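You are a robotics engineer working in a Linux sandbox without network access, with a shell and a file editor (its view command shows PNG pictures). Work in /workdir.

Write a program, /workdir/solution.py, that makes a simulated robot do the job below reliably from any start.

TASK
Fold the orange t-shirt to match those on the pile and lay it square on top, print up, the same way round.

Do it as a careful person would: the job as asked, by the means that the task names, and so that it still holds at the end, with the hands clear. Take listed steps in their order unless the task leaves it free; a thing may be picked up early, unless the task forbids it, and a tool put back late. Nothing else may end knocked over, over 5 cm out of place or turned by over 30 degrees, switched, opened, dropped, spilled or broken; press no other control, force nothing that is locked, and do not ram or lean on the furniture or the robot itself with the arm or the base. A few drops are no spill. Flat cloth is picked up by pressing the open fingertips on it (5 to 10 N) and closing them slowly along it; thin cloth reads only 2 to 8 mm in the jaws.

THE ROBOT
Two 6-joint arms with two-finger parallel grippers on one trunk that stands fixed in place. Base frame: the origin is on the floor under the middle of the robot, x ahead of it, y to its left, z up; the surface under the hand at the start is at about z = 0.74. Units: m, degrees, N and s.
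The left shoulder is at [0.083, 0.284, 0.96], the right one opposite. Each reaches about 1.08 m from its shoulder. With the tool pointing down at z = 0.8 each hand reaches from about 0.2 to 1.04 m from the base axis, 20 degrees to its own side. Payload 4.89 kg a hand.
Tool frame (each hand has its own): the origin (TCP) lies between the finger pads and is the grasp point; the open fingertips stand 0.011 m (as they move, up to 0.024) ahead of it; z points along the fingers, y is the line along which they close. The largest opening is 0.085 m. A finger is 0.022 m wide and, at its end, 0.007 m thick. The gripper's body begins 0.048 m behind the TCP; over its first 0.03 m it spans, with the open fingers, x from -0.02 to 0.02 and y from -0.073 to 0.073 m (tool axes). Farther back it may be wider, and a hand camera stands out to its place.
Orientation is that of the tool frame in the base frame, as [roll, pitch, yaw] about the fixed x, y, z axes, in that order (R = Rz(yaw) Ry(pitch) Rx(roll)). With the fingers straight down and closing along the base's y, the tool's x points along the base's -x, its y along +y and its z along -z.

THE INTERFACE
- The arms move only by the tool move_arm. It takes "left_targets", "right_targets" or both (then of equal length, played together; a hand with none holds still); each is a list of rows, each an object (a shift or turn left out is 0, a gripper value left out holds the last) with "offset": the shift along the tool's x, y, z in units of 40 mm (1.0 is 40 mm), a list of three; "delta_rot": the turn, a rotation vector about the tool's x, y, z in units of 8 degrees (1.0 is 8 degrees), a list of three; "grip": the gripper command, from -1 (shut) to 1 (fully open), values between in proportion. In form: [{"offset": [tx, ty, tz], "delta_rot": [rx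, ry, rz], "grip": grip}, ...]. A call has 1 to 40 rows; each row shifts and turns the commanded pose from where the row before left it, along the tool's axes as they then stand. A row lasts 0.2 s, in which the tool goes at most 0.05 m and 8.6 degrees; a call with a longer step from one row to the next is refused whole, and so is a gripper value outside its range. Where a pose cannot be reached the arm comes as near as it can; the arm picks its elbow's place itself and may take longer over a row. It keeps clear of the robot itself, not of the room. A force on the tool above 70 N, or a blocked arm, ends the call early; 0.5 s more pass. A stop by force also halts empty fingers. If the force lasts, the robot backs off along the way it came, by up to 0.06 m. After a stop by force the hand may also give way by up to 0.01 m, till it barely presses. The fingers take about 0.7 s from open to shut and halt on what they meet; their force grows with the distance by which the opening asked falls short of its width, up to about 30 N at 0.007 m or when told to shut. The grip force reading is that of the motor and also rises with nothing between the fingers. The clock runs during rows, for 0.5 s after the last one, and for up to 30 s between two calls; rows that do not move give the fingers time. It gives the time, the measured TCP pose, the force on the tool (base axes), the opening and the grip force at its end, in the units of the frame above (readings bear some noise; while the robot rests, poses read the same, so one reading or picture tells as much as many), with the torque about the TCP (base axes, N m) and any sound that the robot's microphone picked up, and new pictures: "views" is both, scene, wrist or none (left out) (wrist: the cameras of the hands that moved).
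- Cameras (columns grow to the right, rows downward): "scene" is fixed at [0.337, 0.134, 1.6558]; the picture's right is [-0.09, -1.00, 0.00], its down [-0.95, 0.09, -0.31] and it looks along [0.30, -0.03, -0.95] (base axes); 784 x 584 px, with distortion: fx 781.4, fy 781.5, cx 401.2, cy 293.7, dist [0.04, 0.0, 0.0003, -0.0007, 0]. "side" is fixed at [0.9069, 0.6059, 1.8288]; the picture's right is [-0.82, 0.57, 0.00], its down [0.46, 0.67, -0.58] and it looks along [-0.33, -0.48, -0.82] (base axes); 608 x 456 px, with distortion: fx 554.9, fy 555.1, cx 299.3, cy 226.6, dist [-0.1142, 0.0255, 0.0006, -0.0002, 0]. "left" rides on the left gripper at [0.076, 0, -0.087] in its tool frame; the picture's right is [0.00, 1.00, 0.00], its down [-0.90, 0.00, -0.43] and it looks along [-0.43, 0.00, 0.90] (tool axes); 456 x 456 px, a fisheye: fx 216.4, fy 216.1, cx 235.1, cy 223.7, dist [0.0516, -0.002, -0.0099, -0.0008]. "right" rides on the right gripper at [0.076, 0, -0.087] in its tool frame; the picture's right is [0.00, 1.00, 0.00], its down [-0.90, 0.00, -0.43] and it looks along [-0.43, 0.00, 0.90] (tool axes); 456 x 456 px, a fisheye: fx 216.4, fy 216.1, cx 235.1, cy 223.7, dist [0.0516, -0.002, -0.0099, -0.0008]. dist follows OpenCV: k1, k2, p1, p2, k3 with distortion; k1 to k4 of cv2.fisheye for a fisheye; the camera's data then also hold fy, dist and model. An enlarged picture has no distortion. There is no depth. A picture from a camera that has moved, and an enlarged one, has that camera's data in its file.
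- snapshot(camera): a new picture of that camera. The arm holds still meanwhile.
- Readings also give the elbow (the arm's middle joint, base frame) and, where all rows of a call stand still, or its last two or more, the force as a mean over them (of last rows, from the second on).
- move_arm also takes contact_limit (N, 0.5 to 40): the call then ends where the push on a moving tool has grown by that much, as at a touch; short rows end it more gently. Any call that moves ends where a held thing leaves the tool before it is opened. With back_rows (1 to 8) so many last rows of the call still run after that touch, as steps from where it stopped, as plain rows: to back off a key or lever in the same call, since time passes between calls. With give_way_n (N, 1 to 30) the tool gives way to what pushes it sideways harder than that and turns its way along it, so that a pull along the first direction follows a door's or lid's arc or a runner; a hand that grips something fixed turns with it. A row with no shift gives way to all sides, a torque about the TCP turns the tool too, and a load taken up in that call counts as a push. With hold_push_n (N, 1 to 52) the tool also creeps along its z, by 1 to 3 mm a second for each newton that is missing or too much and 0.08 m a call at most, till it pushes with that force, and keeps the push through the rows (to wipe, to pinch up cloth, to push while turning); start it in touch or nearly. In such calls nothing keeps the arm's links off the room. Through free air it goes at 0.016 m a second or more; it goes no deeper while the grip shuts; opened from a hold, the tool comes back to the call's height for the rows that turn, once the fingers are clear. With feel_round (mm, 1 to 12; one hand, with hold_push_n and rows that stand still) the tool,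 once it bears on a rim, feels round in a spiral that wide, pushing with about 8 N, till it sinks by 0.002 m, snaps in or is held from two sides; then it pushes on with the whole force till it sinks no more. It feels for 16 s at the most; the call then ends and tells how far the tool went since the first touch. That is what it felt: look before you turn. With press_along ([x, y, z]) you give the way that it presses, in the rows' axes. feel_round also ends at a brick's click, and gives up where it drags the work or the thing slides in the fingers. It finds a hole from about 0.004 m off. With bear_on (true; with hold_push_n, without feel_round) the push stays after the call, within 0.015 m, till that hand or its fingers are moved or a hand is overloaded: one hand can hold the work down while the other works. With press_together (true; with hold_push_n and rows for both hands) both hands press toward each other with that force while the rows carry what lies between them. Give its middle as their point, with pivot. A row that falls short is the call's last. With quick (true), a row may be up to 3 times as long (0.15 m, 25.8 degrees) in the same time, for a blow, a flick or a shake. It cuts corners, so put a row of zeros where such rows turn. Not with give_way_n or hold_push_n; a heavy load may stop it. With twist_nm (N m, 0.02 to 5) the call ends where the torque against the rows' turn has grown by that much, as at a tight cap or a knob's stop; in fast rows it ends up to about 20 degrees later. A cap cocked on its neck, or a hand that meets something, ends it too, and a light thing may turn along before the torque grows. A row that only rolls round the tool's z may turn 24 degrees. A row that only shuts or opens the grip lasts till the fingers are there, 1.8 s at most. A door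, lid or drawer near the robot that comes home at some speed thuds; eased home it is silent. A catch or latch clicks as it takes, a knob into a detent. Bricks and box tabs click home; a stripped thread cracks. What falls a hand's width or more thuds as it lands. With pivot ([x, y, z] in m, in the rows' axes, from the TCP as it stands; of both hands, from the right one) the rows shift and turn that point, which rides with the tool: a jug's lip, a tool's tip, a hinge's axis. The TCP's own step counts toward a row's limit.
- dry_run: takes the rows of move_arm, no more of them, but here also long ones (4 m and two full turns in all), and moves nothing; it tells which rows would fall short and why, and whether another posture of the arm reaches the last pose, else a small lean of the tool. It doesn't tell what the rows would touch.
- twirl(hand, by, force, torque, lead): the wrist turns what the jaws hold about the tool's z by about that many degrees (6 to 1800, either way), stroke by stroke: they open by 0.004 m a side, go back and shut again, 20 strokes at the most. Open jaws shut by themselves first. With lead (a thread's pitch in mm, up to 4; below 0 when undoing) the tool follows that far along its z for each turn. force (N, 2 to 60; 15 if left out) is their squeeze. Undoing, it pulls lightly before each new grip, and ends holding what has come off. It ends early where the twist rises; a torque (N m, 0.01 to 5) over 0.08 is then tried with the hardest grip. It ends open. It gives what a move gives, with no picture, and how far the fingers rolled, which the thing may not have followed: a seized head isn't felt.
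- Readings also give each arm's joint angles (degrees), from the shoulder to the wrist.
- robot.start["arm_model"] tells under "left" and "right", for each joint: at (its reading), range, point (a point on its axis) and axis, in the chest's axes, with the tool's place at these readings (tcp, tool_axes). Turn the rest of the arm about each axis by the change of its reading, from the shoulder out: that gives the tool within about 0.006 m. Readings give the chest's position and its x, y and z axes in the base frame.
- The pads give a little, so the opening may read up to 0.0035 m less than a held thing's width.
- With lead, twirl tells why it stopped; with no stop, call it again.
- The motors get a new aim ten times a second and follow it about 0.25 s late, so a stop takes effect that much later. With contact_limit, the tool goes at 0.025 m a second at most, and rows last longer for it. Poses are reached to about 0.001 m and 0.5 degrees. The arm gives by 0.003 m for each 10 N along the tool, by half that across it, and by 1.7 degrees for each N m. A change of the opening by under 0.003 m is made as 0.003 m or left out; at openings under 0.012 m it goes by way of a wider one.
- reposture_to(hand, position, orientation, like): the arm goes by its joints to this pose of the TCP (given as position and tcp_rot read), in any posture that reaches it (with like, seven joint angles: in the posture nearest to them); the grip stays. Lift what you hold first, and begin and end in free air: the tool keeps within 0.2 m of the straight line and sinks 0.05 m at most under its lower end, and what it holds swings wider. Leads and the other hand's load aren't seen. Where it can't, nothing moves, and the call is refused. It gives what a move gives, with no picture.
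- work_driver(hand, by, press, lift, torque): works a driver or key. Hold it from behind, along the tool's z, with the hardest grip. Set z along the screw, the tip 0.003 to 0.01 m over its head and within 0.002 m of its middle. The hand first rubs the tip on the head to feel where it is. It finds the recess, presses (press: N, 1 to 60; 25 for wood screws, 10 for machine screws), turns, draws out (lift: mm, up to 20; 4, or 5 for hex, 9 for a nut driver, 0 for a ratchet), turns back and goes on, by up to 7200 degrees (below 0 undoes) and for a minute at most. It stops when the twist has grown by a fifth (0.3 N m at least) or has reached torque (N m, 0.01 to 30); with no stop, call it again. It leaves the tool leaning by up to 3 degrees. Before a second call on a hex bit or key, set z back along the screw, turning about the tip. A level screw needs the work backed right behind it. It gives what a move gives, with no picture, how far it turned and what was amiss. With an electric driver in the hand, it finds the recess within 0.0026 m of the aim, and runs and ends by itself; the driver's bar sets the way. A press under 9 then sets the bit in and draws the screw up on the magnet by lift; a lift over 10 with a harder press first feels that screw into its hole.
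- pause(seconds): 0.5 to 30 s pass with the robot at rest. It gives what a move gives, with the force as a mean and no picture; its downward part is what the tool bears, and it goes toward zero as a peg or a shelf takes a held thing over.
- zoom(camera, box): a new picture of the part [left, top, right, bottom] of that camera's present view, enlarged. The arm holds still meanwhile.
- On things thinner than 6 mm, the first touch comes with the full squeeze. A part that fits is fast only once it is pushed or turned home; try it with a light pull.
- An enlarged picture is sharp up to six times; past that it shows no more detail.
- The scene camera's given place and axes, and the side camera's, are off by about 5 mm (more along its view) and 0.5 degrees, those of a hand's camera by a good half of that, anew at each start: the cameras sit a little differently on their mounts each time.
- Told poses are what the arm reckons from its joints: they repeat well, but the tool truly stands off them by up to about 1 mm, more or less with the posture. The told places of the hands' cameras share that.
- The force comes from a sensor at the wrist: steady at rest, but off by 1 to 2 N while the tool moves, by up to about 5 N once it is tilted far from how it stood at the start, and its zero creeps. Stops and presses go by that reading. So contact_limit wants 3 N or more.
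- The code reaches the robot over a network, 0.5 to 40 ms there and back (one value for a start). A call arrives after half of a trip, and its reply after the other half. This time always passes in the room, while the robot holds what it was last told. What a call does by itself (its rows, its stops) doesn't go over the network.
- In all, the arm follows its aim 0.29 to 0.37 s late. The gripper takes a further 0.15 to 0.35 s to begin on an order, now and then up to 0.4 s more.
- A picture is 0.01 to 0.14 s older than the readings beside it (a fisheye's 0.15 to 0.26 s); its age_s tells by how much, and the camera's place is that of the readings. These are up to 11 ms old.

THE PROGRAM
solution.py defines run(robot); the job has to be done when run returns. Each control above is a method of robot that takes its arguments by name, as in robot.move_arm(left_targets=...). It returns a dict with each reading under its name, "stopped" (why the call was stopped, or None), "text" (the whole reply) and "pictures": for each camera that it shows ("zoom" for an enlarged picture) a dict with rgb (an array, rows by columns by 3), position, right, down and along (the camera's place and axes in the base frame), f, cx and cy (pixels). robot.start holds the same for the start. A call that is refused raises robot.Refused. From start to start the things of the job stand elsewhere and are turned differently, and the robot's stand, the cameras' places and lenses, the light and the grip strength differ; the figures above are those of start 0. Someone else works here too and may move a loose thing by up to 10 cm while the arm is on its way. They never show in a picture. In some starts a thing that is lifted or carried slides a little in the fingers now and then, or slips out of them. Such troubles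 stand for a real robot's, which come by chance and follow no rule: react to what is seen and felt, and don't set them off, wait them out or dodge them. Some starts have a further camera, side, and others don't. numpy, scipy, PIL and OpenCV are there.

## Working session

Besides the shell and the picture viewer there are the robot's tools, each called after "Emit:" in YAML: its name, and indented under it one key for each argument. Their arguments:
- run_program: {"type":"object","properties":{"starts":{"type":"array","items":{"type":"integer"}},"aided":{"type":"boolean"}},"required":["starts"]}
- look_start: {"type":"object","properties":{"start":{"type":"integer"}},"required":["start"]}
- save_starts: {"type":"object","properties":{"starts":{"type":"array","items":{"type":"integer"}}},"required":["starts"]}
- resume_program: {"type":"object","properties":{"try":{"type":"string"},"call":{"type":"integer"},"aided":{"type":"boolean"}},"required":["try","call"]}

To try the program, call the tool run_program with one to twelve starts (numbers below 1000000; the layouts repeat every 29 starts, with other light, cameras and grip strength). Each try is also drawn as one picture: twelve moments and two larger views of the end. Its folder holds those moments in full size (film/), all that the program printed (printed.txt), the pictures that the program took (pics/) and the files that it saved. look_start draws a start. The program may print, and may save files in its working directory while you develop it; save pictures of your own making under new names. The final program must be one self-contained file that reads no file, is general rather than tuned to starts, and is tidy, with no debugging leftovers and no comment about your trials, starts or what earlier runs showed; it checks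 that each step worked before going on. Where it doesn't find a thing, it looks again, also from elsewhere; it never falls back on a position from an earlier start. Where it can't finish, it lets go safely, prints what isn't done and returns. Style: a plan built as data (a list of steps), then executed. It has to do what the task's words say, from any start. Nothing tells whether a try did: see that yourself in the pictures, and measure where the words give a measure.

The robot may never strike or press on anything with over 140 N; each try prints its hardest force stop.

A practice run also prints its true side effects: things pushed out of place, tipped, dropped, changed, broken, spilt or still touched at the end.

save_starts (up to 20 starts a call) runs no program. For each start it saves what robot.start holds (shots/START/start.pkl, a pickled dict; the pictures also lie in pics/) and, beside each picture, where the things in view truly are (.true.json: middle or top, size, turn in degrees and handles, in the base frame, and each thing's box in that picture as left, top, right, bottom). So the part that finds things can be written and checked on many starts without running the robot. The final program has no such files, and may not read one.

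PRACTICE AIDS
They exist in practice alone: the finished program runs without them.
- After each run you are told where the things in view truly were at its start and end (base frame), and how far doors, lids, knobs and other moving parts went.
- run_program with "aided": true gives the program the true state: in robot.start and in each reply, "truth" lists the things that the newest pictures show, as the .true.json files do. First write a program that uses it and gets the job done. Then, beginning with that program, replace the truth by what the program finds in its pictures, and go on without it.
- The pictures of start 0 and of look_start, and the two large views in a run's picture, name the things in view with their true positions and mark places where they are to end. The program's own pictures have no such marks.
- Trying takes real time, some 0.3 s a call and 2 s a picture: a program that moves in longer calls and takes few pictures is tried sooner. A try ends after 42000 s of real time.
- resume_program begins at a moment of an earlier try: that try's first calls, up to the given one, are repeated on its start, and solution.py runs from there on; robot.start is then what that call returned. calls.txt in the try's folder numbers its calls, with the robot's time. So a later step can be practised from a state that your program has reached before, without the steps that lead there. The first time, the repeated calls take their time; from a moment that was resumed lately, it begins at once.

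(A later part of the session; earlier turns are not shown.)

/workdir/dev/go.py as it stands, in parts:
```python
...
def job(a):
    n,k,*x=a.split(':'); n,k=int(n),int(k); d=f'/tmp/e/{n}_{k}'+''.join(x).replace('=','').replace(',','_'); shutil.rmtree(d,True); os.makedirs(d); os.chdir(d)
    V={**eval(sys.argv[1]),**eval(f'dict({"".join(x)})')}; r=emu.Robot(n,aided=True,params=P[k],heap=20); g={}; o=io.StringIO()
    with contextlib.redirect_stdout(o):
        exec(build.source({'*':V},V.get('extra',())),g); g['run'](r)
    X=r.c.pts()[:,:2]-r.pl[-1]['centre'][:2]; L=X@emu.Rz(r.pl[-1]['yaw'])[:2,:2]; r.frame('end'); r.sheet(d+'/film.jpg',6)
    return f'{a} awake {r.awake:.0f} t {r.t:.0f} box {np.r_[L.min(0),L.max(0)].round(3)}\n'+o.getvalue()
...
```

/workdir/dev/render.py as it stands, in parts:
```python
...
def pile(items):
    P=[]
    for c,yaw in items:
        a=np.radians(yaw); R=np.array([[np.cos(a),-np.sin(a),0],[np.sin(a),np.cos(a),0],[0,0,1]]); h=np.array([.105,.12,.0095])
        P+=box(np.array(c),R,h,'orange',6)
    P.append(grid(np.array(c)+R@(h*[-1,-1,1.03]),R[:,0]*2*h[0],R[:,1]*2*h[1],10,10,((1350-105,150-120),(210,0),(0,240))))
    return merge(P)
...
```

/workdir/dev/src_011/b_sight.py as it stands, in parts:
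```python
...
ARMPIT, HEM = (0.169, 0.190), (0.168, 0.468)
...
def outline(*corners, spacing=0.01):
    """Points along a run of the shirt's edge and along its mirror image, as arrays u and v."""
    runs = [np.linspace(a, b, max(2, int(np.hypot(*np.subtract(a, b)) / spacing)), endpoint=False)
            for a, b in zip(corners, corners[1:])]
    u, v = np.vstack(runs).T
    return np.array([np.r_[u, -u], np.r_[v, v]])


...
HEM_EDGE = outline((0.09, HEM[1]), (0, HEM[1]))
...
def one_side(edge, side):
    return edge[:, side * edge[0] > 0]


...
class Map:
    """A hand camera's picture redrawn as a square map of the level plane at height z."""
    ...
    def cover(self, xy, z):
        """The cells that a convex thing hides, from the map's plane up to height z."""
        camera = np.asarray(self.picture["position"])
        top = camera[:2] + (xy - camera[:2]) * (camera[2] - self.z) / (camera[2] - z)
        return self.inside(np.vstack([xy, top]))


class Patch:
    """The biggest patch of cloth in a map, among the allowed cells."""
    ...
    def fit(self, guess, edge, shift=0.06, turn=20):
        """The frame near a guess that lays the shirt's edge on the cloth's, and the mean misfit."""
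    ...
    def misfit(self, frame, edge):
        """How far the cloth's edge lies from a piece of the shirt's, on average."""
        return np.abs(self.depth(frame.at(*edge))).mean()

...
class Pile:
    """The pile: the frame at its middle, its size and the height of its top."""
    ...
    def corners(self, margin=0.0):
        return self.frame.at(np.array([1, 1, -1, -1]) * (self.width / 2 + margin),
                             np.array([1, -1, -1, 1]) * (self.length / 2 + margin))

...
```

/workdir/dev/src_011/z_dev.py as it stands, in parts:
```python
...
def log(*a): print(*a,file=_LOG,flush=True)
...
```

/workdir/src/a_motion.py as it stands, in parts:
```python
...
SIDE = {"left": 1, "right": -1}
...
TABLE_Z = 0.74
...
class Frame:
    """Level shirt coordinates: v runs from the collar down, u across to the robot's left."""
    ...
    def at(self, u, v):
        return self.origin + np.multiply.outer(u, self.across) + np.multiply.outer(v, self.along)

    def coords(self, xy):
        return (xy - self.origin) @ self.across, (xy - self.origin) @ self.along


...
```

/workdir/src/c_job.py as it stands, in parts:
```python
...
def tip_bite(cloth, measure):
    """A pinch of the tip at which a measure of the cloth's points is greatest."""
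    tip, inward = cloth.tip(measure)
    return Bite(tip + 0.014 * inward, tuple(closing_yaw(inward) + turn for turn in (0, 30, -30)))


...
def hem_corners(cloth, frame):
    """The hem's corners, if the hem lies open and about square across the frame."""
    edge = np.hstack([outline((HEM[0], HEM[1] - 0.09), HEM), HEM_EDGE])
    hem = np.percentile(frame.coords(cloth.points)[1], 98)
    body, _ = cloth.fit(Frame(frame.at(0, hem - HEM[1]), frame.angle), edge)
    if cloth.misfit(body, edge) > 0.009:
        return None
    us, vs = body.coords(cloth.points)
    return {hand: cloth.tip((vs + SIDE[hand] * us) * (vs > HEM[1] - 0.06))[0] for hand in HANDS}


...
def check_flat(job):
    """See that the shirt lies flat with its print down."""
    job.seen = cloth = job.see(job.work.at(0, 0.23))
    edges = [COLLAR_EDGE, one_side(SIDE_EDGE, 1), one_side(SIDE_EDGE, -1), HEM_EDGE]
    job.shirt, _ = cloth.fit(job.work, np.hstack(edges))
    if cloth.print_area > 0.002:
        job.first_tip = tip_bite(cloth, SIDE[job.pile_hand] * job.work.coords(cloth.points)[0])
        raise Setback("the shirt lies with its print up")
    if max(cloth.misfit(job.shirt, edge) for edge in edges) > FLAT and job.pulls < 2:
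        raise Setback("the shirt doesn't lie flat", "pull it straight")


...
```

```bash
cd /workdir; cat src/z_dev.py; cat src/emuflat.py; cat dev/build.py; cat dev/go.py; cat dev/maps.py; ls dev; ls runs | tail -30; nproc
```

```text
# ---- development only
import time as _t, pickle as _pk
_LOG=open('log.txt','w'); _T0=_t.time(); _N=[0,0]
def log(*a): print(*a,file=_LOG,flush=True)
def _r(x,n=3): return np.round(np.asarray(x,float),n).tolist()
class _Rob:
    def __init__(s,r): s.r=r; s.start=r.start; s.Refused=r.Refused; s.t=0; s.near=False
    def __getattr__(s,k):
        f=getattr(s.r,k)
        def g(**kw):
            if k=='move_arm' and V.get('views') and _STEP[0] not in ('survey','check_stack') and s.near: kw['views']='both' if _STEP[0] in V['views'] else 'scene'
            d=f(**kw); _N[0]+=1
            if k=='move_arm':
                s.near=any(d[h+'_gripper_width']<.07 for h in HANDS)
                if kw.get('views') and _STEP[0] in V.get('side',()) and 'side' in s.start['pictures']: s.r.snapshot(camera='side'); _N[0]+=1
            if k=='move_arm':
                s.t=d['time']; hs=[h for h in HANDS if h+'_targets' in kw]
                log(f"#{_N[0]} [{_t.time()-_T0:.0f}] t={d['time']:.1f} n={len(kw[hs[0]+'_targets'])}",*[f"{h[0].upper()} {_r(d[h+'_position'])} F{_r(d[h+'_wrist_force'],0)} w{d[h+'_gripper_width']*1e3:.1f}/{d[h+'_grasp_force']:.0f}" for h in hs],(d['stopped'] or '')[:70])
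                for x in d['text'].split('\n'):
                    if x and not x.startswith(('left','right','chest','time','stopped','done','truth')): log('     >',x[:200])
            else: log(f'#{_N[0]} {k} {kw}')
            for t in d.get('truth') or []:
                if t['name']=='orange t-shirt' and k=='snapshot': log('     tee',t['own_corners'],t['neck'],t['top_z'])
            return d
        return g
_MAPS=[]
def _save(plane,name,pts=(),mask=None):
    im=(plane.rgb*(0.45+0.55*plane.seen[...,None])).astype('u1').copy()
    if mask is not None: cv2.drawContours(im,cv2.findContours(mask.astype('u1'),cv2.RETR_LIST,cv2.CHAIN_APPROX_NONE)[0],-1,(255,255,0),1)
    for P,c in pts:
        for p in np.reshape(P,(-1,2)): cv2.circle(im,tuple(int(round(x)) for x in ((p-plane.corner)/plane.cell)[::-1]),1 if len(np.reshape(P,(-1,2)))>4 else 3,c,-1)
    im=np.ascontiguousarray(im[::-1,::-1]); cv2.imwrite(name,im[...,::-1])
_cloth=Job.cloth
def _c(self,*a,**k):
    p=_cloth(self,*a,**k); p.name=f'm{_N[0]:03d}_{_STEP[0]}.png'; p.pts=[]; _MAPS[:]=[p]; _save(p.plane,p.name); log('     area %.4f print %.4f'%(p.area,p.print_area),_r(p.middle)); return p
Job.cloth=_c
_fit=Patch.fit
def _f(self,guess,edge,*a,**k):
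    fr,m=_fit(self,guess,edge,*a,**k); log('     fit',_r(guess.origin),round(guess.angle),'->',_r(fr.origin),round(fr.angle,1),'misfit %.4f'%m)
    if hasattr(self,'pts') and m<getattr(self,'best',9): self.best=m; self.pts=[(fr.at(*edge),(0,255,0))]; _save(self.plane,self.name,self.pts)
    return fr,m
Patch.fit=_f
_mis=Patch.misfit
def _m(self,fr,edge):
    m=_mis(self,fr,edge); log('     misfit %.4f n=%d'%(m,edge.shape[1])); return m
Patch.misfit=_m
_pinch=pinch
def pinch(arms,bites,*a,**k):
    log('     bites',{h:(_r(b.point),round(b.yaws[0])) for h,b in bites.items()})
    if _MAPS: p=_MAPS[0]; p.pts+=[(b.point,(0,255,255)) for b in bites.values()]; _save(p.plane,p.name,p.pts)
    return _pinch(arms,bites,*a,**k)
_STEP=['']; V={}
def _wrap(f):
    def g(job):
        _STEP[0]=f.__name__; log('==',f.__name__); _N[1]+=1
        if job.robot.t>V.get('tmax',400) or f.__name__==V.get('stop'): raise SystemExit
        try: r=f(job)
        except Setback as e:
            log('SETBACK',f.__name__,e,e.resume)
            if not any(x in str(e) for x in V.get('lenient',())): raise
            r=None
        if f.__name__=='survey': log('     work',_r(job.work.origin),job.work.angle,'table',_r(job.table),'pile',_r(job.pile.frame.origin),round(job.pile.frame.angle),_r([job.pile.width,job.pile.length,job.pile.top]))
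        return r
    return g
_run=run
def run(robot):
    global MAX_SETBACKS
    V.update(KEYS.get(str(round(float(robot.start['pictures']['scene']['position'][0]),4)),KEYS.get('*',{}))); log('variant',V)
    MAX_SETBACKS=V.get('setbacks',MAX_SETBACKS); globals().update({k:v for k,v in V.items() if k.isupper()})
    PLAN[:]=[s._replace(act=_wrap(globals()[V.get(s.act.__name__,s.act.__name__)])) for s in PLAN]
    try: _run(_Rob(robot))
    except SystemExit: log('cut')
    except Exception:
        import traceback; log(traceback.format_exc()); print('CRASH')


def place(job):
    survey(job); c=job.robot.r.c; w=job.work; up=V.get('up')
    fr=Frame(w.at(0,0.42),w.angle+180) if up else w
    s=np.sign(fr.along[0])*(1 if up else -1)
    xy=fr.at(s*c.uv[:,0],c.uv[:,1]); z=0.003+c.face*0.00125*(1 if up else -1)
    c.x[:,:2]=xy-[0.6,0]; c.x[:,2]=z; c.v[:]=0; job.robot.r.calm=0; job.shirt=fr
    job.seen=job.see(w.at(0,.22))
    if V['first']=='lay it out': pinch(job.arms,{h:Bite(w.at(SIDE[h]*.253,.125),(closing_yaw(w.across),)) for h in HANDS})
    return V['first']
"""build.py OUT 'dict of start->variant' [extra files]"""
import sys,pickle,os
def source(variants,extra=()):
    K={}
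    for n,v in variants.items():
        if n=='*': K[n]=v; continue
        st=pickle.load(open(f'/workdir/shots/{n}/start.pkl','rb')); k=str(round(float(st['pictures']['scene']['position'][0]),4)); assert k not in K; K[k]={**variants.get('*',{}),**v}
    return ''.join(open(f'/workdir/src/{f}.py').read() for f in ('a_motion','b_sight','c_job',*extra,'z_dev'))+f'KEYS={K!r}\n'
if __name__=='__main__': open('/workdir/solution.py','w').write(source(eval(sys.argv[1]),sys.argv[2:]))
"""go.py 'variant' start[:paramset] ... : whole program in the emulator"""
import sys,os; sys.path.insert(0,'/workdir/dev'); os.environ['OMP_NUM_THREADS']='1'
import numpy as np, cv2, emu, build, shutil, io, contextlib
P=[dict(B=1e-5,mu=0.3,mut=0.35),dict(B=6e-6,mu=0.45,mut=0.5,drag=2.5),dict(B=2e-5,mu=0.5,mut=0.6),dict(B=3.5e-6,mu=0.45,mut=0.5,drag=2.5,damp=1.0)]
def job(a):
    n,k,*x=a.split(':'); n,k=int(n),int(k); d=f'/tmp/e/{n}_{k}'+''.join(x).replace('=','').replace(',','_'); shutil.rmtree(d,True); os.makedirs(d); os.chdir(d)
    V={**eval(sys.argv[1]),**eval(f'dict({"".join(x)})')}; r=emu.Robot(n,aided=True,params=P[k],heap=20); g={}; o=io.StringIO()
    with contextlib.redirect_stdout(o):
        exec(build.source({'*':V},V.get('extra',())),g); g['run'](r)
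    X=r.c.pts()[:,:2]-r.pl[-1]['centre'][:2]; L=X@emu.Rz(r.pl[-1]['yaw'])[:2,:2]; r.frame('end'); r.sheet(d+'/film.jpg',6)
    return f'{a} awake {r.awake:.0f} t {r.t:.0f} box {np.r_[L.min(0),L.max(0)].round(3)}\n'+o.getvalue()
if __name__=='__main__':
    import multiprocessing as mp
    with mp.Pool(2) as p:
        for x in p.imap(job,sys.argv[2:]): print(x,flush=True)
"""maps.py ROUND [cols] [size] [starts..]: the maps of each try in a row"""
import sys,glob,cv2,numpy as np,os
R=sys.argv[1]; cols=int(sys.argv[2]); S=int(sys.argv[3]); rows=[]; pat=os.environ.get('PAT','m*.png'); crop=int(os.environ.get('CROP',45))
ds=[glob.glob(f'/workdir/runs/{R}_start{n}')[0] for n in sys.argv[4:]] or sorted(glob.glob(f'/workdir/runs/{R}_start*'),key=lambda s:int(s.split('start')[1]))
ims=[]
for d in ds:
    F=sorted(sum([glob.glob(d+'/'+p) for p in pat.split(',')],[])); F=[f for f in F if 'survey' not in f]; row=[]
    for f in F[:cols if not os.environ.get('FLOW') else None]:
        im=cv2.imread(f); im=cv2.resize(im[crop:-crop or None,crop:-crop or None],(S,S),interpolation=cv2.INTER_AREA if S<360 else cv2.INTER_CUBIC); cv2.putText(im,d.split('start')[1]+' '+os.path.basename(f)[1:-4],(2,12),0,.42,(0,255,255),1); row.append(im)
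    ims+=row if os.environ.get('FLOW') else row+[np.zeros((S,S,3),'u1')]*(cols-len(row))
ims+=[ims[0]*0]*(-len(ims)%cols)
cv2.imwrite('/workdir/view/a.jpg',np.vstack([np.hstack(ims[i:i+cols]) for i in range(0,len(ims),cols)]),[1,85])
big.py
build.py
cloth.py
e1.py
e2.py
e3.py
e4.py
emu.py
fake0.py
films.py
geo.py
go.py
heaps
jit.py
kin.py
lay.py
lib0.py
lib1.py
maps.py
mont.py
p1.py
p2.py
p3.py
p4.py
pics.py
render.py
sheet.py
src_009
src_010
src_011
strips.py
t1.py
t2.py
t3.py
t4.py
t5.py
t6.py
t7.py
v1.py
v2.py
v3.py
x.py
009_start26
009_start28
009_start4
009_start5
009_start6
009_start9
010_start0
010_start13
010_start16
010_start19
010_start21
010_start24
010_start26
010_start28
010_start4
010_start5
010_start6
010_start9
011_start0
011_start13
011_start16
011_start19
011_start21
011_start24
011_start26
011_start28
011_start4
011_start5
011_start6
011_start9
2
```

View /workdir/start0/pics/000_scene.png

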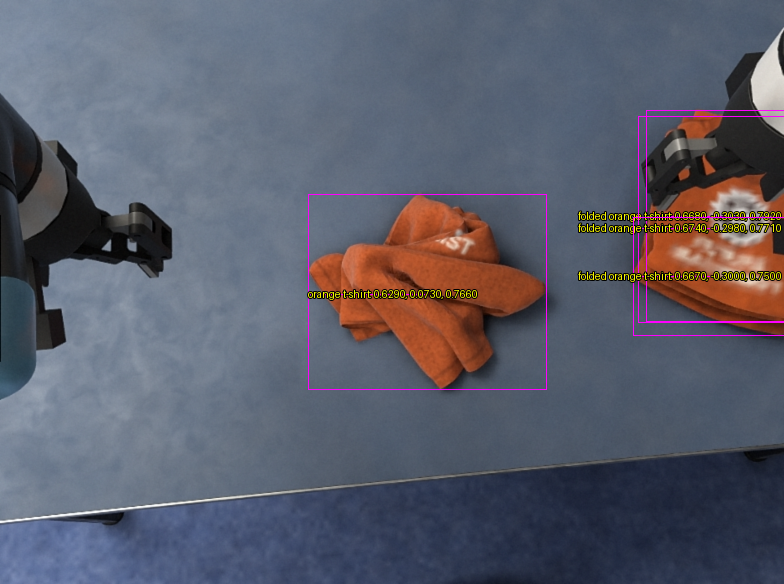

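```bash
cd /workdir; ls runs/011_start4 | head -50; PAT='m*spread.png,m*lay_out.png,m*check_flat.png,m*even*.png,m*bundle.png,m999*' python3 dev/maps.py 011 8 230 0 4 5 6 9 13
```

```text
calls.txt
film
film.png
log.txt
m005_survey.png
m007_take_tip.png
m015_take_opposite_tip.png
m024_spread.png
m028_take_tip.png
m037_take_opposite_tip.png
m046_spread.png
m060_pull_straight.png
m073_check_flat.png
m082_even_sides.png
m091_even_sides.png
m100_take_bundle.png
m999_stack.png
pics
printed.txt
solution.py
```

View /workdir/view/a.jpg

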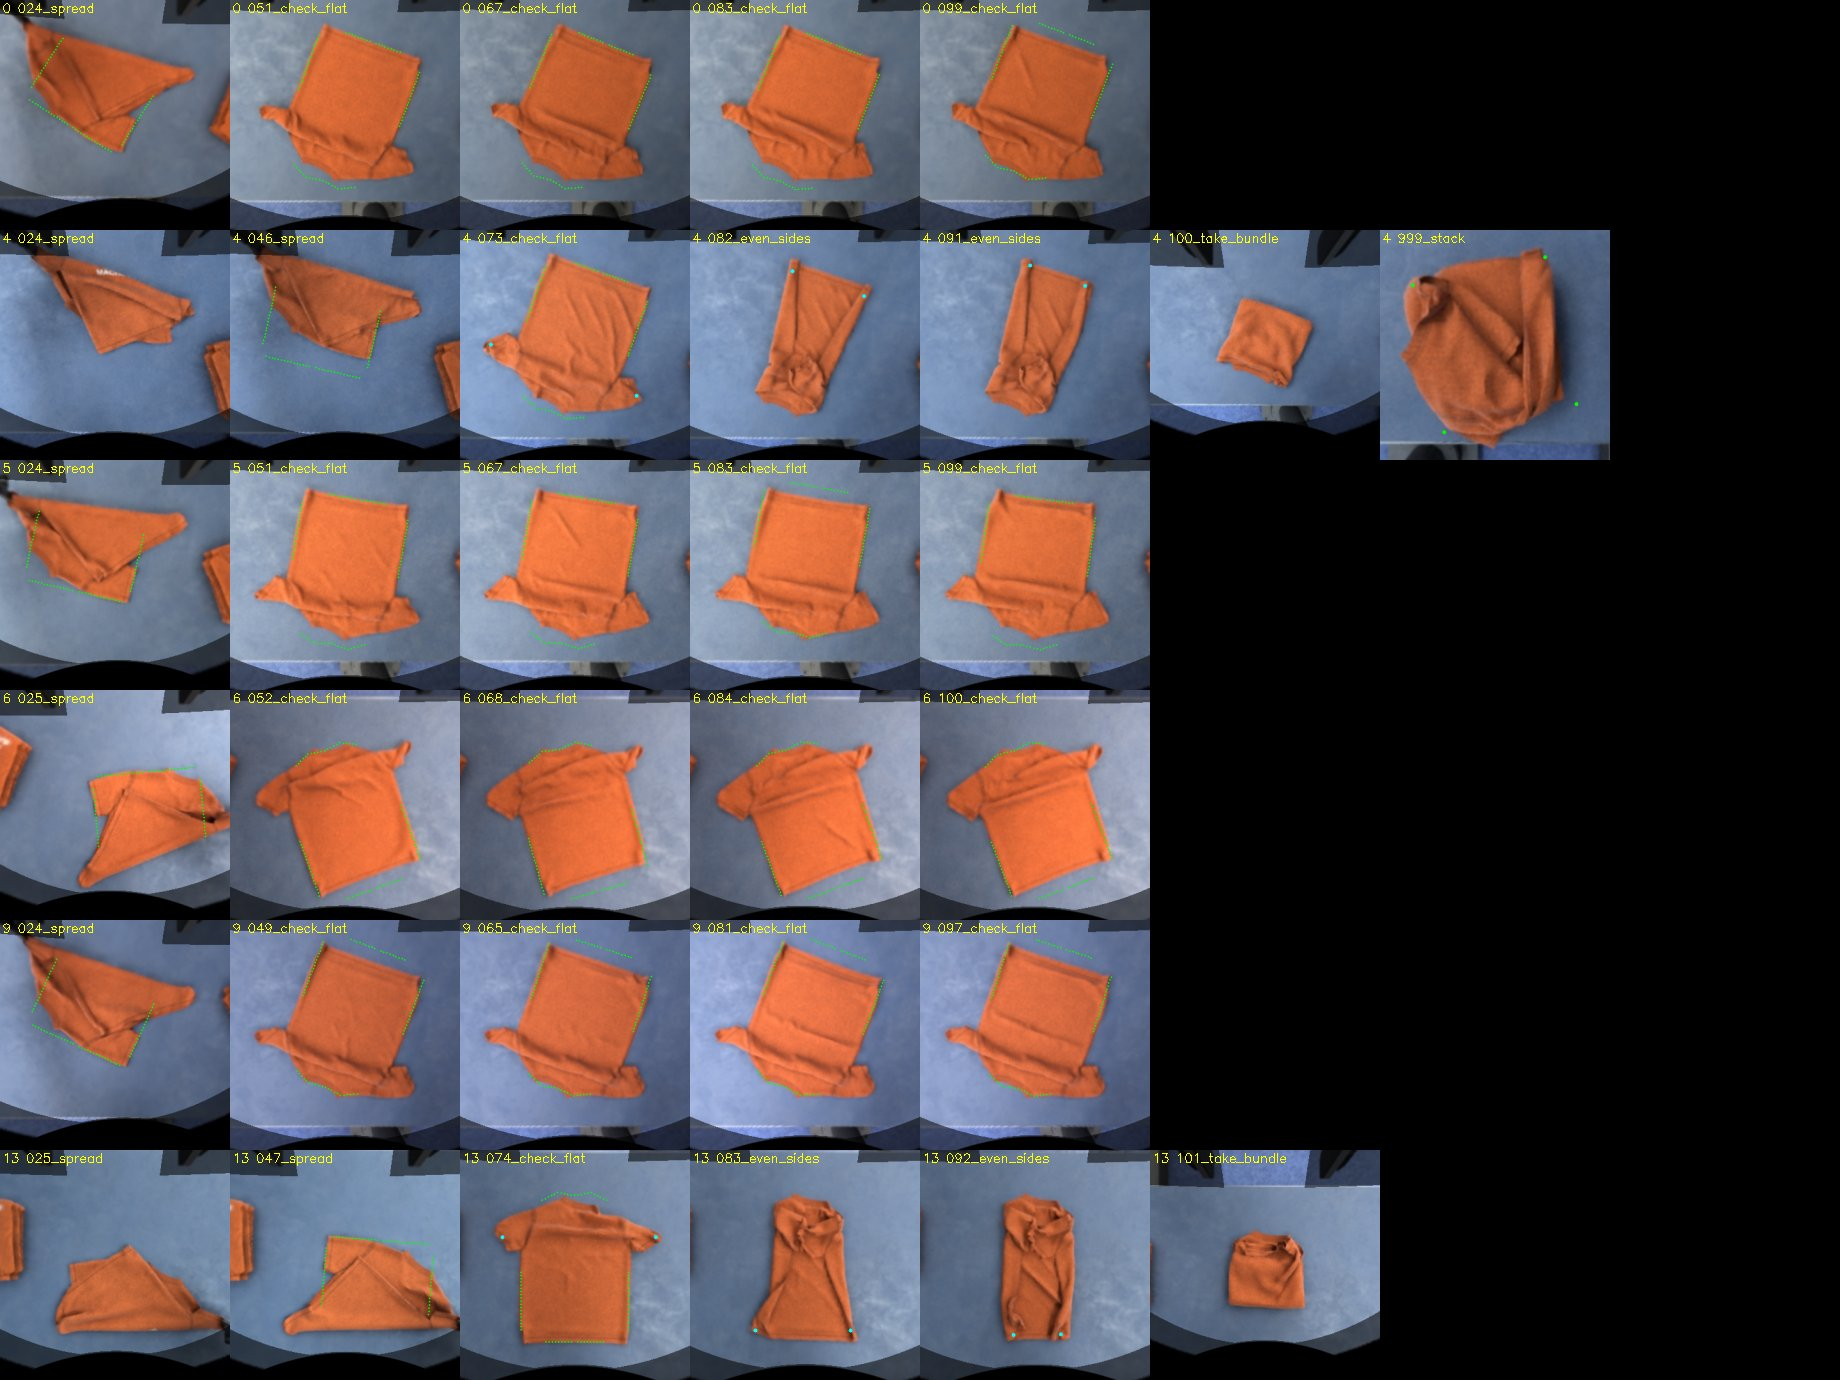

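```bash
cd /workdir; ls runs/011_start4/pics | head -30; cat runs/011_start4/pics/$(ls runs/011_start4/pics | grep json | head -1); sed -n 1,40p runs/011_start4/log.txt | cut -c1-200; cat dev/pics.py; cat dev/big.py
```

```text
000_left.json
000_left.png
000_right.json
000_right.png
000_scene.json
000_scene.png
000_side.json
000_side.png
002_left.json
002_left.png
003_right.json
003_right.png
005_right.json
005_right.png
008_left.json
008_left.png
010_scene.json
010_scene.png
011_scene.json
011_scene.png
012_scene.json
012_scene.png
013_scene.json
013_scene.png
014_scene.json
014_scene.png
015_scene.json
015_scene.png
016_right.json
016_right.png
{"position": [0.5464, 0.2784, 1.0935], "right": [0.0008, 1.0, -0.0003], "down": [0.9028, -0.0005, 0.4303], "along": [0.4303, -0.0006, -0.9028], "f": 216.4, "cx": 235.1, "cy": 223.7, "fy": 216.1, "dist": [0.0516, -0.002, -0.0099, -0.0008], "model": "fisheye", "age_s": 0.21}variant {'setbacks': 3, 'tmax': 215, 'SIZE_TOLERANCE': 0.2, 'lenient': ('evenly',), 'views': ('stack',), 'side': ('stack', 'lay_out', 'pull_straight'), 'FLAT': 0.025, 'DEEP': 'b'}
== survey
#1 [6] t=2.3 n=8 L [0.55, 0.35, 1.3] F[-0.0, 0.0, -0.0] w85.1/0 R [0.549, -0.35, 1.299] F[0.0, 0.0, 0.0] w85.1/0 
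#2 snapshot {'camera': 'left'}
     tee [[0.562, 0.0, 0.746], [0.588, 0.047, 0.742], [0.627, -0.009, 0.741], [0.614, 0.17, 0.747]] [0.657, 0.063, 0.742] 0.82
#3 snapshot {'camera': 'right'}
     tee [[0.562, 0.0, 0.746], [0.588, 0.047, 0.742], [0.627, -0.009, 0.741], [0.614, 0.17, 0.747]] [0.657, 0.063, 0.742] 0.82
#4 [16] t=4.5 n=4 L [0.45, 0.519, 1.15] F[0.0, -0.0, -0.0] w85.1/0 R [0.595, -0.307, 1.074] F[-0.0, -0.0, -0.0] w85.1/0 
#5 snapshot {'camera': 'right'}
     tee [[0.562, 0.0, 0.746], [0.588, 0.047, 0.742], [0.627, -0.009, 0.741], [0.614, 0.17, 0.747]] [0.657, 0.063, 0.742] 0.82
     area 0.0363 print 0.0008 [0.611, 0.018]
     work [0.43, 0.24] -20 table [[0.353, -0.749], [1.103, 0.639]] pile [0.535, -0.312] 192 [0.212, 0.236, 0.797]
== take_tip
#6 [25] t=8.3 n=7 L [0.688, 0.019, 1.103] F[-0.0, 0.0, 0.0] w85.1/0 R [0.45, -0.521, 1.15] F[-0.0, 0.0, -1.0] w85.1/0 
#7 snapshot {'camera': 'left'}
     tee [[0.562, 0.0, 0.746], [0.588, 0.047, 0.742], [0.627, -0.009, 0.741], [0.614, 0.17, 0.747]] [0.657, 0.063, 0.742] 0.82
     area 0.0343 print 0.0009 [0.607, 0.024]
     bites {'left': ([0.6, 0.153], -3)}
#8 [32] t=10.4 n=3 L [0.6, 0.153, 0.874] F[0.0, -0.0, -0.0] w35.2/0 
#9 [125] t=12.9 n=5 L [0.601, 0.152, 0.766] F[-1.0, -1.0, 8.0] w13.1/1 
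#10 [206] t=14.6 n=2 L [0.601, 0.152, 0.766] F[-0.0, -1.0, 5.0] w4.0/4 
== take_opposite_tip
#11 [362] t=18.5 n=15 L [0.492, -0.047, 1.384] F[0.0, 0.0, -2.0] w2.4/37 
#12 [458] t=21.9 n=9 L [0.614, 0.278, 1.233] F[-0.0, 1.0, -0.0] w2.4/36 
#13 [516] t=24.2 n=8 L [0.706, 0.532, 1.003] F[-0.0, -0.0, -0.0] w2.4/36 
#14 [579] t=26.3 n=7 R [0.628, 0.11, 1.013] F[0.0, -0.0, 0.0] w85.1/0 
#15 snapshot {'camera': 'right'}
     tee [[0.66, 0.325, 0.747], [0.517, 0.217, 0.741], [0.652, 0.201, 0.741], [0.716, 0.533, 0.987]] [0.705, 0.449, 0.742] 0.996
     area 0.0637 print 0.0052 [0.634, 0.371]
     bites {'right': ([0.537, 0.21], -10)}
#16 [639] t=28.4 n=3 R [0.537, 0.21, 0.873] F[-0.0, 0.0, -0.0] w34.7/0 
#17 [744] t=31.4 n=5 R [0.538, 0.212, 0.769] F[0.0, 2.0, 10.0] w13.6/2 
#18 [821] t=33.2 n=2 R [0.538, 0.211, 0.769] F[-0.0, 1.0, 8.0] w3.5/37 
== spread
#19 [943] t=36.3 n=11 L [0.558, 0.443, 1.154] F[-0.0, -0.0, 0.0] w2.4/37 R [0.397, 0.002, 1.155] F[1.0, 2.0, -1.0] w3.5/37 
#20 [1021] t=38.1 n=2 L [0.565, 0.464, 1.154] F[-1.0, -2.0, -0.0] w2.4/37 R [0.39, -0.019, 1.155] F[1.0, 3.0, -1.0] w3.5/37 stopped in row 2 (left hand): the force on the tool changed by as much
#21 [1249] t=42.4 n=13 L [0.909, 0.33, 0.778] F[0.0, -1.0, 0.0] w2.4/37 R [0.74, -0.135, 0.78] F[0.0, 1.0, 1.0] w3.5/36 
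#22 [1383] t=44.3 n=3 R [0.74, -0.135, 0.87] F[0.0, 0.0, -0.0] w34.7/0 
#23 [1484] t=46.0 n=4 R [0.704, 0.083, 1.102] F[-0.0, 1.0, -1.0] w84.8/0 
#24 snapshot {'camera': 'right'}
"""pics.py cols size half ROUND_startN:NNN_cam[,NNN_cam..] ...: pictures cropped round the biggest orange patch"""
import sys,cv2,numpy as np
cols,S,H=map(int,sys.argv[1:4]); ims=[]
for a in sys.argv[4:]:
  d,fs=a.split(':')
  for f in fs.split(','):
    f=f if '_' in f else f'{int(f):03d}_side'
    im=cv2.imread(f'/workdir/runs/{d}/pics/{f}.png'); m=(im[...,2].astype(int)-im[...,0]>45).astype('u1'); n,l,st,c=cv2.connectedComponentsWithStats(m); k=1+np.argmax(st[1:,4]); x,y=st[k,0]+st[k,2]/2,st[k,1]+st[k,3]/2
    o=cv2.resize(cv2.getRectSubPix(im,(2*H,2*H),(float(x),float(y))),(S,S),interpolation=cv2.INTER_CUBIC); cv2.putText(o,d.split('start')[1]+' '+f,(2,13),0,.45,(0,255,255),1); ims.append(o)
ims+=[ims[0]*0]*(-len(ims)%cols)
cv2.imwrite('/workdir/view/a.jpg',np.vstack([np.hstack(ims[i:i+cols]) for i in range(0,len(ims),cols)]),[1,85])
"""big.py cols size half file...: maps re-centred on the cloth, enlarged"""
import sys,glob,cv2,numpy as np
cols,S,H=int(sys.argv[1]),int(sys.argv[2]),int(float(sys.argv[3])/.002); ims=[]
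for p in sys.argv[4:]:
  for f in sorted(glob.glob('/workdir/runs/'+p)):
    im=cv2.imread(f); m=(im[...,2].astype(int)-im[...,0]>50).astype('u1'); n,l,st,c=cv2.connectedComponentsWithStats(m); k=1+np.argmin(np.hypot(*(c[1:]-225).T)+1e3*(st[1:,4]<2500)); x,y=st[k,0]+st[k,2]/2,st[k,1]+st[k,3]/2
    o=cv2.resize(cv2.getRectSubPix(im,(2*H,2*H),(float(x),float(y))),(S,S),interpolation=cv2.INTER_CUBIC); cv2.putText(o,f.split('start')[1].replace('/m',' ')[:-4],(2,13),0,.45,(0,255,255),1); ims.append(o)
ims+=[ims[0]*0]*(-len(ims)%cols)
cv2.imwrite('/workdir/view/a.jpg',np.vstack([np.hstack(ims[i:i+cols]) for i in range(0,len(ims),cols)]),[1,85])
```

```bash
cd /workdir; cat > dev/h1.py <<'E'
import sys,glob,json,re,cv2,numpy as np
g={}; exec(''.join(open(f'/workdir/src/{f}.py').read() for f in ('a_motion','b_sight','c_job')),g); globals().update(g)
def load(f):
    p=json.load(open(f[:-4]+'.json')); p['rgb']=cv2.imread(f)[...,::-1]; return p
def cases(R,steps):
    for d in sorted(glob.glob(f'/workdir/runs/{R}_start*')):
        L=open(d+'/log.txt').read(); m=re.search(r'work (\[.*?\]) (-?\d+) table .* pile (\[.*?\]) (-?\d+) (\[.*?\])',L)
        work=Frame(np.array(eval(m[1])),int(m[2])); pile=Pile(Frame(np.array(eval(m[3])),int(m[4])),*eval(m[5]))
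        for f in sorted(glob.glob(d+'/m*.png')):
            n=int(f.split('/m')[-1][:3])
            if not any(s in f for s in steps): continue
            P=[x for k in (n+1,n) for x in glob.glob(d+f'/pics/{k:03d}_*.png') if 'left' in x or 'right' in x]
            if not P: continue
            pl=Map(load(P[0]),work.at(0,.23),.45,TABLE_Z+.004)
            try: yield f.split('runs/')[1],work,Patch(pl,~pl.cover(pile.corners(.012),pile.top))
            except Setback: pass
if __name__=='__main__':
  for R in ('010','011'):
    for name,work,cloth in cases(R,('spread','pull_straight','lay_out')):
        out=[]
        for turn in (0,180):
            fr=Frame(work.at(0,.46*(turn>0)),work.angle+turn)
            sides=outline((HEM[0],HEM[1]-.15),HEM)
            edge=np.hstack([sides,HEM_EDGE]); hem=np.percentile(fr.coords(cloth.points)[1],98)
            body,_=cloth.fit(Frame(fr.at(0,hem-HEM[1]),fr.angle),edge)
            out.append('%.3f'%cloth.misfit(body,edge)+' '+' '.join('%.3f'%cloth.misfit(body,e) for e in (one_side(sides,1),one_side(sides,-1),HEM_EDGE)))
        print(name,'area %.3f print %.4f'%(cloth.area,cloth.print_area),' | '.join(out))
E
python3 dev/h1.py
```

```text
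011_start0/m024_spread.png area 0.108 print 0.0000 0.020 0.014 0.052 0.000 | 0.013 0.034 0.006 0.002
011_start0/m038_pull_straight.png area 0.100 print 0.0000 0.001 0.002 0.002 0.000 | 0.008 0.005 0.016 0.003
011_start0/m054_pull_straight.png area 0.151 print 0.0000 0.002 0.003 0.003 0.000 | 0.013 0.008 0.029 0.005
011_start0/m086_pull_straight.png area 0.151 print 0.0000 0.002 0.003 0.003 0.000 | 0.014 0.008 0.032 0.005
011_start13/m025_spread.png area 0.088 print 0.0000 0.018 0.012 0.044 0.001 | 0.017 0.008 0.033 0.013
011_start13/m047_spread.png area 0.103 print 0.0000 0.020 0.048 0.016 0.001 | 0.013 0.007 0.033 0.002
011_start13/m061_pull_straight.png area 0.111 print 0.0000 0.001 0.003 0.001 0.001 | 0.008 0.013 0.007 0.005
011_start16/m070_pull_straight.png area 0.133 print 0.0000 0.002 0.003 0.002 0.001 | 0.007 0.007 0.015 0.000
011_start16/m086_pull_straight.png area 0.132 print 0.0000 0.002 0.003 0.002 0.001 | 0.007 0.009 0.014 0.000
011_start19/m024_spread.png area 0.107 print 0.0000 0.019 0.049 0.014 0.001 | 0.013 0.006 0.035 0.002
011_start19/m038_pull_straight.png area 0.134 print 0.0000 0.002 0.002 0.005 0.001 | 0.007 0.015 0.008 0.000
011_start19/m086_pull_straight.png area 0.129 print 0.0000 0.003 0.001 0.007 0.000 | 0.007 0.008 0.016 0.001
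011_start21/m025_spread.png area 0.103 print 0.0000 0.016 0.032 0.019 0.000 | 0.012 0.007 0.029 0.002
011_start21/m039_pull_straight.png area 0.102 print 0.0000 0.002 0.005 0.001 0.001 | 0.008 0.016 0.004 0.003
011_start21/m053_pull_straight.png area 0.148 print 0.0000 0.004 0.006 0.006 0.000 | 0.011 0.024 0.010 0.003
011_start21/m085_pull_straight.png area 0.148 print 0.0000 0.006 0.018 0.001 0.000 | 0.012 0.026 0.010 0.003
011_start24/m024_spread.png area 0.077 print 0.0000 0.014 0.030 0.013 0.002 | 0.013 0.019 0.020 0.004
011_start24/m090_pull_straight.png area 0.130 print 0.0000 0.002 0.004 0.001 0.001 | 0.009 0.017 0.008 0.004
011_start26/m024_spread.png area 0.108 print 0.0000 0.020 0.015 0.051 0.000 | 0.013 0.033 0.007 0.002
011_start26/m038_pull_straight.png area 0.115 print 0.0000 0.003 0.003 0.006 0.000 | 0.005 0.005 0.010 0.001
011_start26/m054_pull_straight.png area 0.143 print 0.0000 0.002 0.006 0.001 0.000 | 0.010 0.006 0.026 0.001
011_start26/m086_pull_straight.png area 0.142 print 0.0000 0.002 0.006 0.001 0.000 | 0.011 0.007 0.027 0.001
011_start28/m025_spread.png area 0.109 print 0.0000 0.019 0.013 0.050 0.001 | 0.012 0.031 0.006 0.002
011_start28/m039_pull_straight.png area 0.106 print 0.0000 0.004 0.007 0.004 0.000 | 0.008 0.005 0.018 0.003
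011_start28/m055_pull_straight.png area 0.157 print 0.0000 0.004 0.004 0.008 0.001 | 0.013 0.007 0.031 0.004
011_start28/m087_pull_straight.png area 0.156 print 0.0000 0.004 0.007 0.005 0.000 | 0.014 0.007 0.031 0.005
011_start4/m024_spread.png area 0.075 print 0.0000 0.013 0.029 0.010 0.003 | 0.014 0.021 0.019 0.004
011_start4/m046_spread.png area 0.093 print 0.0000 0.019 0.014 0.047 0.001 | 0.011 0.028 0.006 0.002
011_start4/m060_pull_straight.png area 0.096 print 0.0000 0.003 0.004 0.004 0.000 | 0.006 0.009 0.006 0.003
011_start5/m024_spread.png area 0.101 print 0.0000 0.014 0.015 0.031 0.000 | 0.011 0.026 0.006 0.002
011_start5/m038_pull_straight.png area 0.094 print 0.0000 0.001 0.001 0.001 0.002 | 0.006 0.005 0.012 0.003
011_start5/m086_pull_straight.png area 0.151 print 0.0000 0.002 0.005 0.001 0.001 | 0.011 0.020 0.016 0.002
011_start6/m025_spread.png area 0.102 print 0.0000 0.015 0.039 0.009 0.000 | 0.012 0.006 0.032 0.002
011_start6/m039_pull_straight.png area 0.109 print 0.0000 0.002 0.002 0.003 0.000 | 0.008 0.018 0.005 0.004
011_start6/m087_pull_straight.png area 0.152 print 0.0000 0.003 0.002 0.006 0.001 | 0.014 0.032 0.007 0.005
011_start9/m024_spread.png area 0.103 print 0.0000 0.015 0.020 0.030 0.000 | 0.012 0.029 0.006 0.003
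011_start9/m038_pull_straight.png area 0.107 print 0.0000 0.003 0.006 0.002 0.001 | 0.008 0.004 0.018 0.004
011_start9/m084_pull_straight.png area 0.150 print 0.0000 0.003 0.003 0.007 0.000 | 0.013 0.008 0.030 0.004
```

```bash
cd /workdir; python3 - <<'E'
s=open('src/c_job.py').read()
s=s.replace("edge = np.hstack([outline((HEM[0], HEM[1] - 0.09), HEM), HEM_EDGE])","edge = np.hstack([outline((HEM[0], HEM[1] - 0.15), HEM), HEM_EDGE])")
s=s.replace("if cloth.misfit(body, edge) > 0.009:","if cloth.misfit(body, edge) > 0.008 or cloth.print_area > 0.003:")
s=s.replace("""        job.first_tip = tip_bite(cloth, SIDE[job.pile_hand] * job.work.coords(cloth.points)[0])
""","""        u, v = job.work.coords(cloth.points)
        job.first_tip = tip_bite(cloth, SIDE[job.pile_hand] * u - 0.3 * v)
""")
open('src/c_job.py','w').write(s)
E
time python3 dev/go.py "dict(setbacks=0,lenient=('evenly',),extra=('emuflat',),survey='place',first='see that it lies flat')" 4:3 6:1:GRAB=\'shop\' 0:1:GRAB=\'collar\' 13:3:GRAB=\'mid\'; cat dev/films.py; grep -h -i -A8 traceback /tmp/e/*/log.txt | tail -20
```

```text
4:3 awake 38 t 82 box [-0.167 -0.191  0.124  0.026]
The shirt is folded and lies on the pile.

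6:1:GRAB='shop' awake 34 t 75 box [-0.229 -0.096  0.154  0.169]
  !! call 9 t=14.9 left out of reach by 0.001 at [ 0.71 -0.24  0.78]
  !! call 10 t=15.3 left out of reach by 0.018 at [ 0.71 -0.26  0.78]
The shirt is folded and lies on the pile.

0:1:GRAB='collar' awake 27 t 58 box [-0.108  0.012  0.12   0.22 ]
  !! call 32 t=52.9 left out of reach by 0.004 at [ 0.77 -0.26  0.86]
  !! call 33 t=53.3 left out of reach by 0.022 at [ 0.79 -0.27  0.86]
The shirt is folded and lies on the pile.

13:3:GRAB='mid' awake 28 t 59 box [-0.135 -0.243  0.12  -0.016]
  !! call 32 t=53.8 right out of reach by 0.004 at [0.79 0.3  0.86]
  !! call 33 t=54.1 right out of reach by 0.008 at [0.79 0.3  0.86]
The shirt is folded and lies on the pile.

import cv2,numpy as np,glob,sys
a=[cv2.imread(f) for f in sorted(glob.glob('/tmp/e/*/film.jpg'))]
H=max(x.shape[0] for x in a); a=[np.pad(x,((0,H-x.shape[0]),(0,0),(0,0))) for x in a]
im=np.hstack(a); k=min(1700/im.shape[1],1300/H); cv2.imwrite('/workdir/view/a.jpg',cv2.resize(im,None,fx=k,fy=k,interpolation=cv2.INTER_AREA))
real	2m17.100s
user	4m17.929s
sys	0m0.575s
```

```bash
cd /workdir; ls -t /tmp/e; cat dev/strips.py; cd /tmp/e; for d in $(ls -t | tail -n +5); do rm -rf "$d"; done; cd /workdir; python3 dev/films.py
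```

```text
13_3GRAB'mid'
0_1GRAB'collar'
4_3
6_1GRAB'shop'
import cv2,glob,numpy as np,sys
n=int(sys.argv[1]); rows=[]
for p in sys.argv[2:]:
  for f in sorted(glob.glob('/tmp/e/'+p+'/film.jpg')):
    im=cv2.imread(f); T=[im[r:r+260,c:c+300].copy() for r in range(0,im.shape[0],260) for c in range(0,1800,300) if im[r+5:r+255,c+10:c+290].mean()>25][-n:]
    cv2.putText(T[0],f.split('/')[3],(3,250),0,.45,(0,255,255),1); rows.append(np.hstack(T+[T[0]*0]*(n-len(T))))
im=np.vstack(rows); k=min(1,1700/im.shape[1]); cv2.imwrite('/workdir/view/a.jpg',cv2.resize(im,None,fx=k,fy=k,interpolation=cv2.INTER_AREA))
```

View /workdir/view/a.jpg

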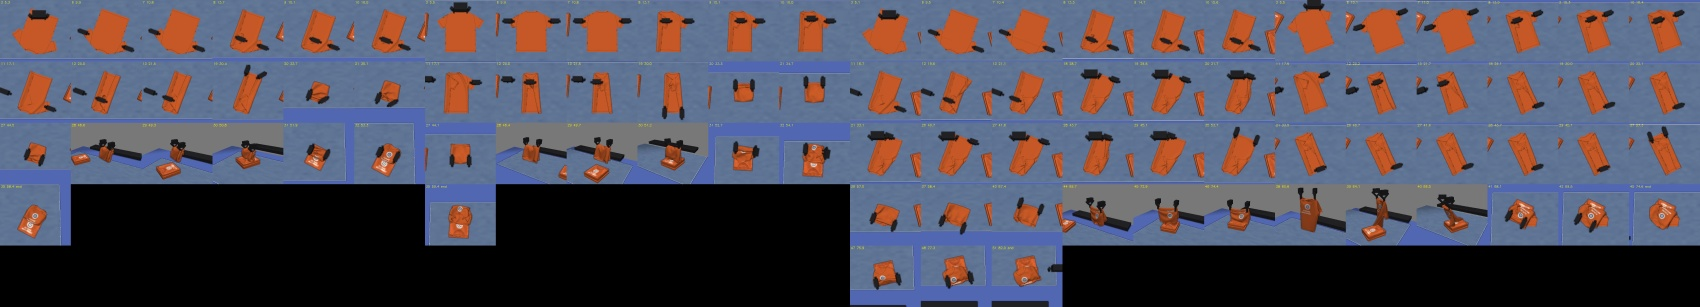

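```bash
cd /workdir; python3 dev/strips.py 7 '*'; tail -22 "/tmp/e/13_3GRAB'mid'/log.txt" | cut -c1-170
```

```text
     tee [[0.826, -0.148, 0.75], [0.831, -0.003, 0.753], [0.697, -0.118, 0.754], [0.677, -0.046, 0.752]] [0.812, -0.07, 0.741] 0.794
#31 [42] t=39.6 n=7 L [0.45, 0.52, 1.15] F[0.0, -0.0, 0.0] w85.0/0 R [0.773, -0.061, 1.053] F[-0.0, 0.0, 0.0] w85.0/0 
#32 snapshot {'camera': 'right'}
     tee [[0.826, -0.148, 0.75], [0.831, -0.003, 0.753], [0.697, -0.118, 0.754], [0.677, -0.046, 0.752]] [0.812, -0.07, 0.741] 0.794
     area 0.0506 print 0.0000 [0.713, -0.072]
     bundle [0.102, -0.124, -0.008, 0.218]
     bites {'left': ([0.631, 0.016], -90), 'right': ([0.629, -0.16], 90)}
#33 [42] t=41.5 n=7 L [0.631, 0.016, 0.879] F[0.0, -0.0, 0.0] w35.0/0 R [0.629, -0.16, 0.879] F[-0.0, 0.0, 0.0] w35.0/0 
#34 [42] t=43.2 n=5 L [0.631, 0.016, 0.769] F[0.0, -0.0, 0.0] w25.0/0 R [0.629, -0.16, 0.769] F[-0.0, 0.0, 0.0] w25.0/0 
#35 [44] t=44.1 n=2 L [0.631, 0.016, 0.771] F[0.0, -0.0, -0.0] w9.0/20 R [0.629, -0.16, 0.771] F[0.0, 0.0, -0.0] w9.0/20 
== stack
#36 [50] t=46.4 n=9 L [0.802, 0.017, 1.095] F[-0.0, -0.0, -0.0] w9.0/20 R [0.804, -0.16, 1.095] F[0.0, 0.0, -0.0] w9.0/20 
#37 [54] t=49.7 n=14 L [0.52, 0.51, 1.085] F[-0.0, -0.0, -0.0] w9.0/20 R [0.502, 0.332, 1.085] F[0.0, 0.0, -0.0] w9.0/20 
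#38 [57] t=51.2 n=5 L [0.65, 0.499, 0.964] F[-0.0, -0.0, -0.0] w9.0/20 R [0.631, 0.319, 0.963] F[0.0, 0.0, -0.0] w9.0/20 
#39 [61] t=52.7 n=5 L [0.774, 0.488, 0.856] F[-0.0, -0.0, 0.0] w9.0/20 R [0.751, 0.305, 0.854] F[0.0, 0.0, 0.0] w9.0/20 
#40 [65] t=54.1 n=3 L [0.814, 0.485, 0.858] F[-0.0, -0.0, 0.0] w22.0/0 R [0.791, 0.302, 0.856] F[0.0, 0.0, 0.0] w22.0/0 
#41 [65] t=55.2 n=3 L [0.814, 0.485, 0.948] F[-0.0, -0.0, 0.0] w35.0/0 R [0.766, 0.277, 0.946] F[0.0, 0.0, 0.0] w35.0/0 
== check_stack
#42 [65] t=57.9 n=11 L [0.733, 0.41, 1.073] F[-0.0, -0.0, 0.0] w85.0/0 R [0.45, -0.52, 1.15] F[0.0, 0.0, 0.0] w85.0/0 
#43 snapshot {'camera': 'left'}
     tee [[0.673, 0.329, 0.838], [0.701, 0.479, 0.828], [0.791, 0.382, 0.771], [0.806, 0.393, 0.745]] [0.737, 0.412, 0.82] 0.847
#44 [66] t=59.4 n=5 L [0.45, 0.52, 1.15] F[-0.0, -0.0, 0.0] w85.0/0 R [0.45, -0.52, 1.15] F[0.0, 0.0, 0.0] w85.0/0 
```

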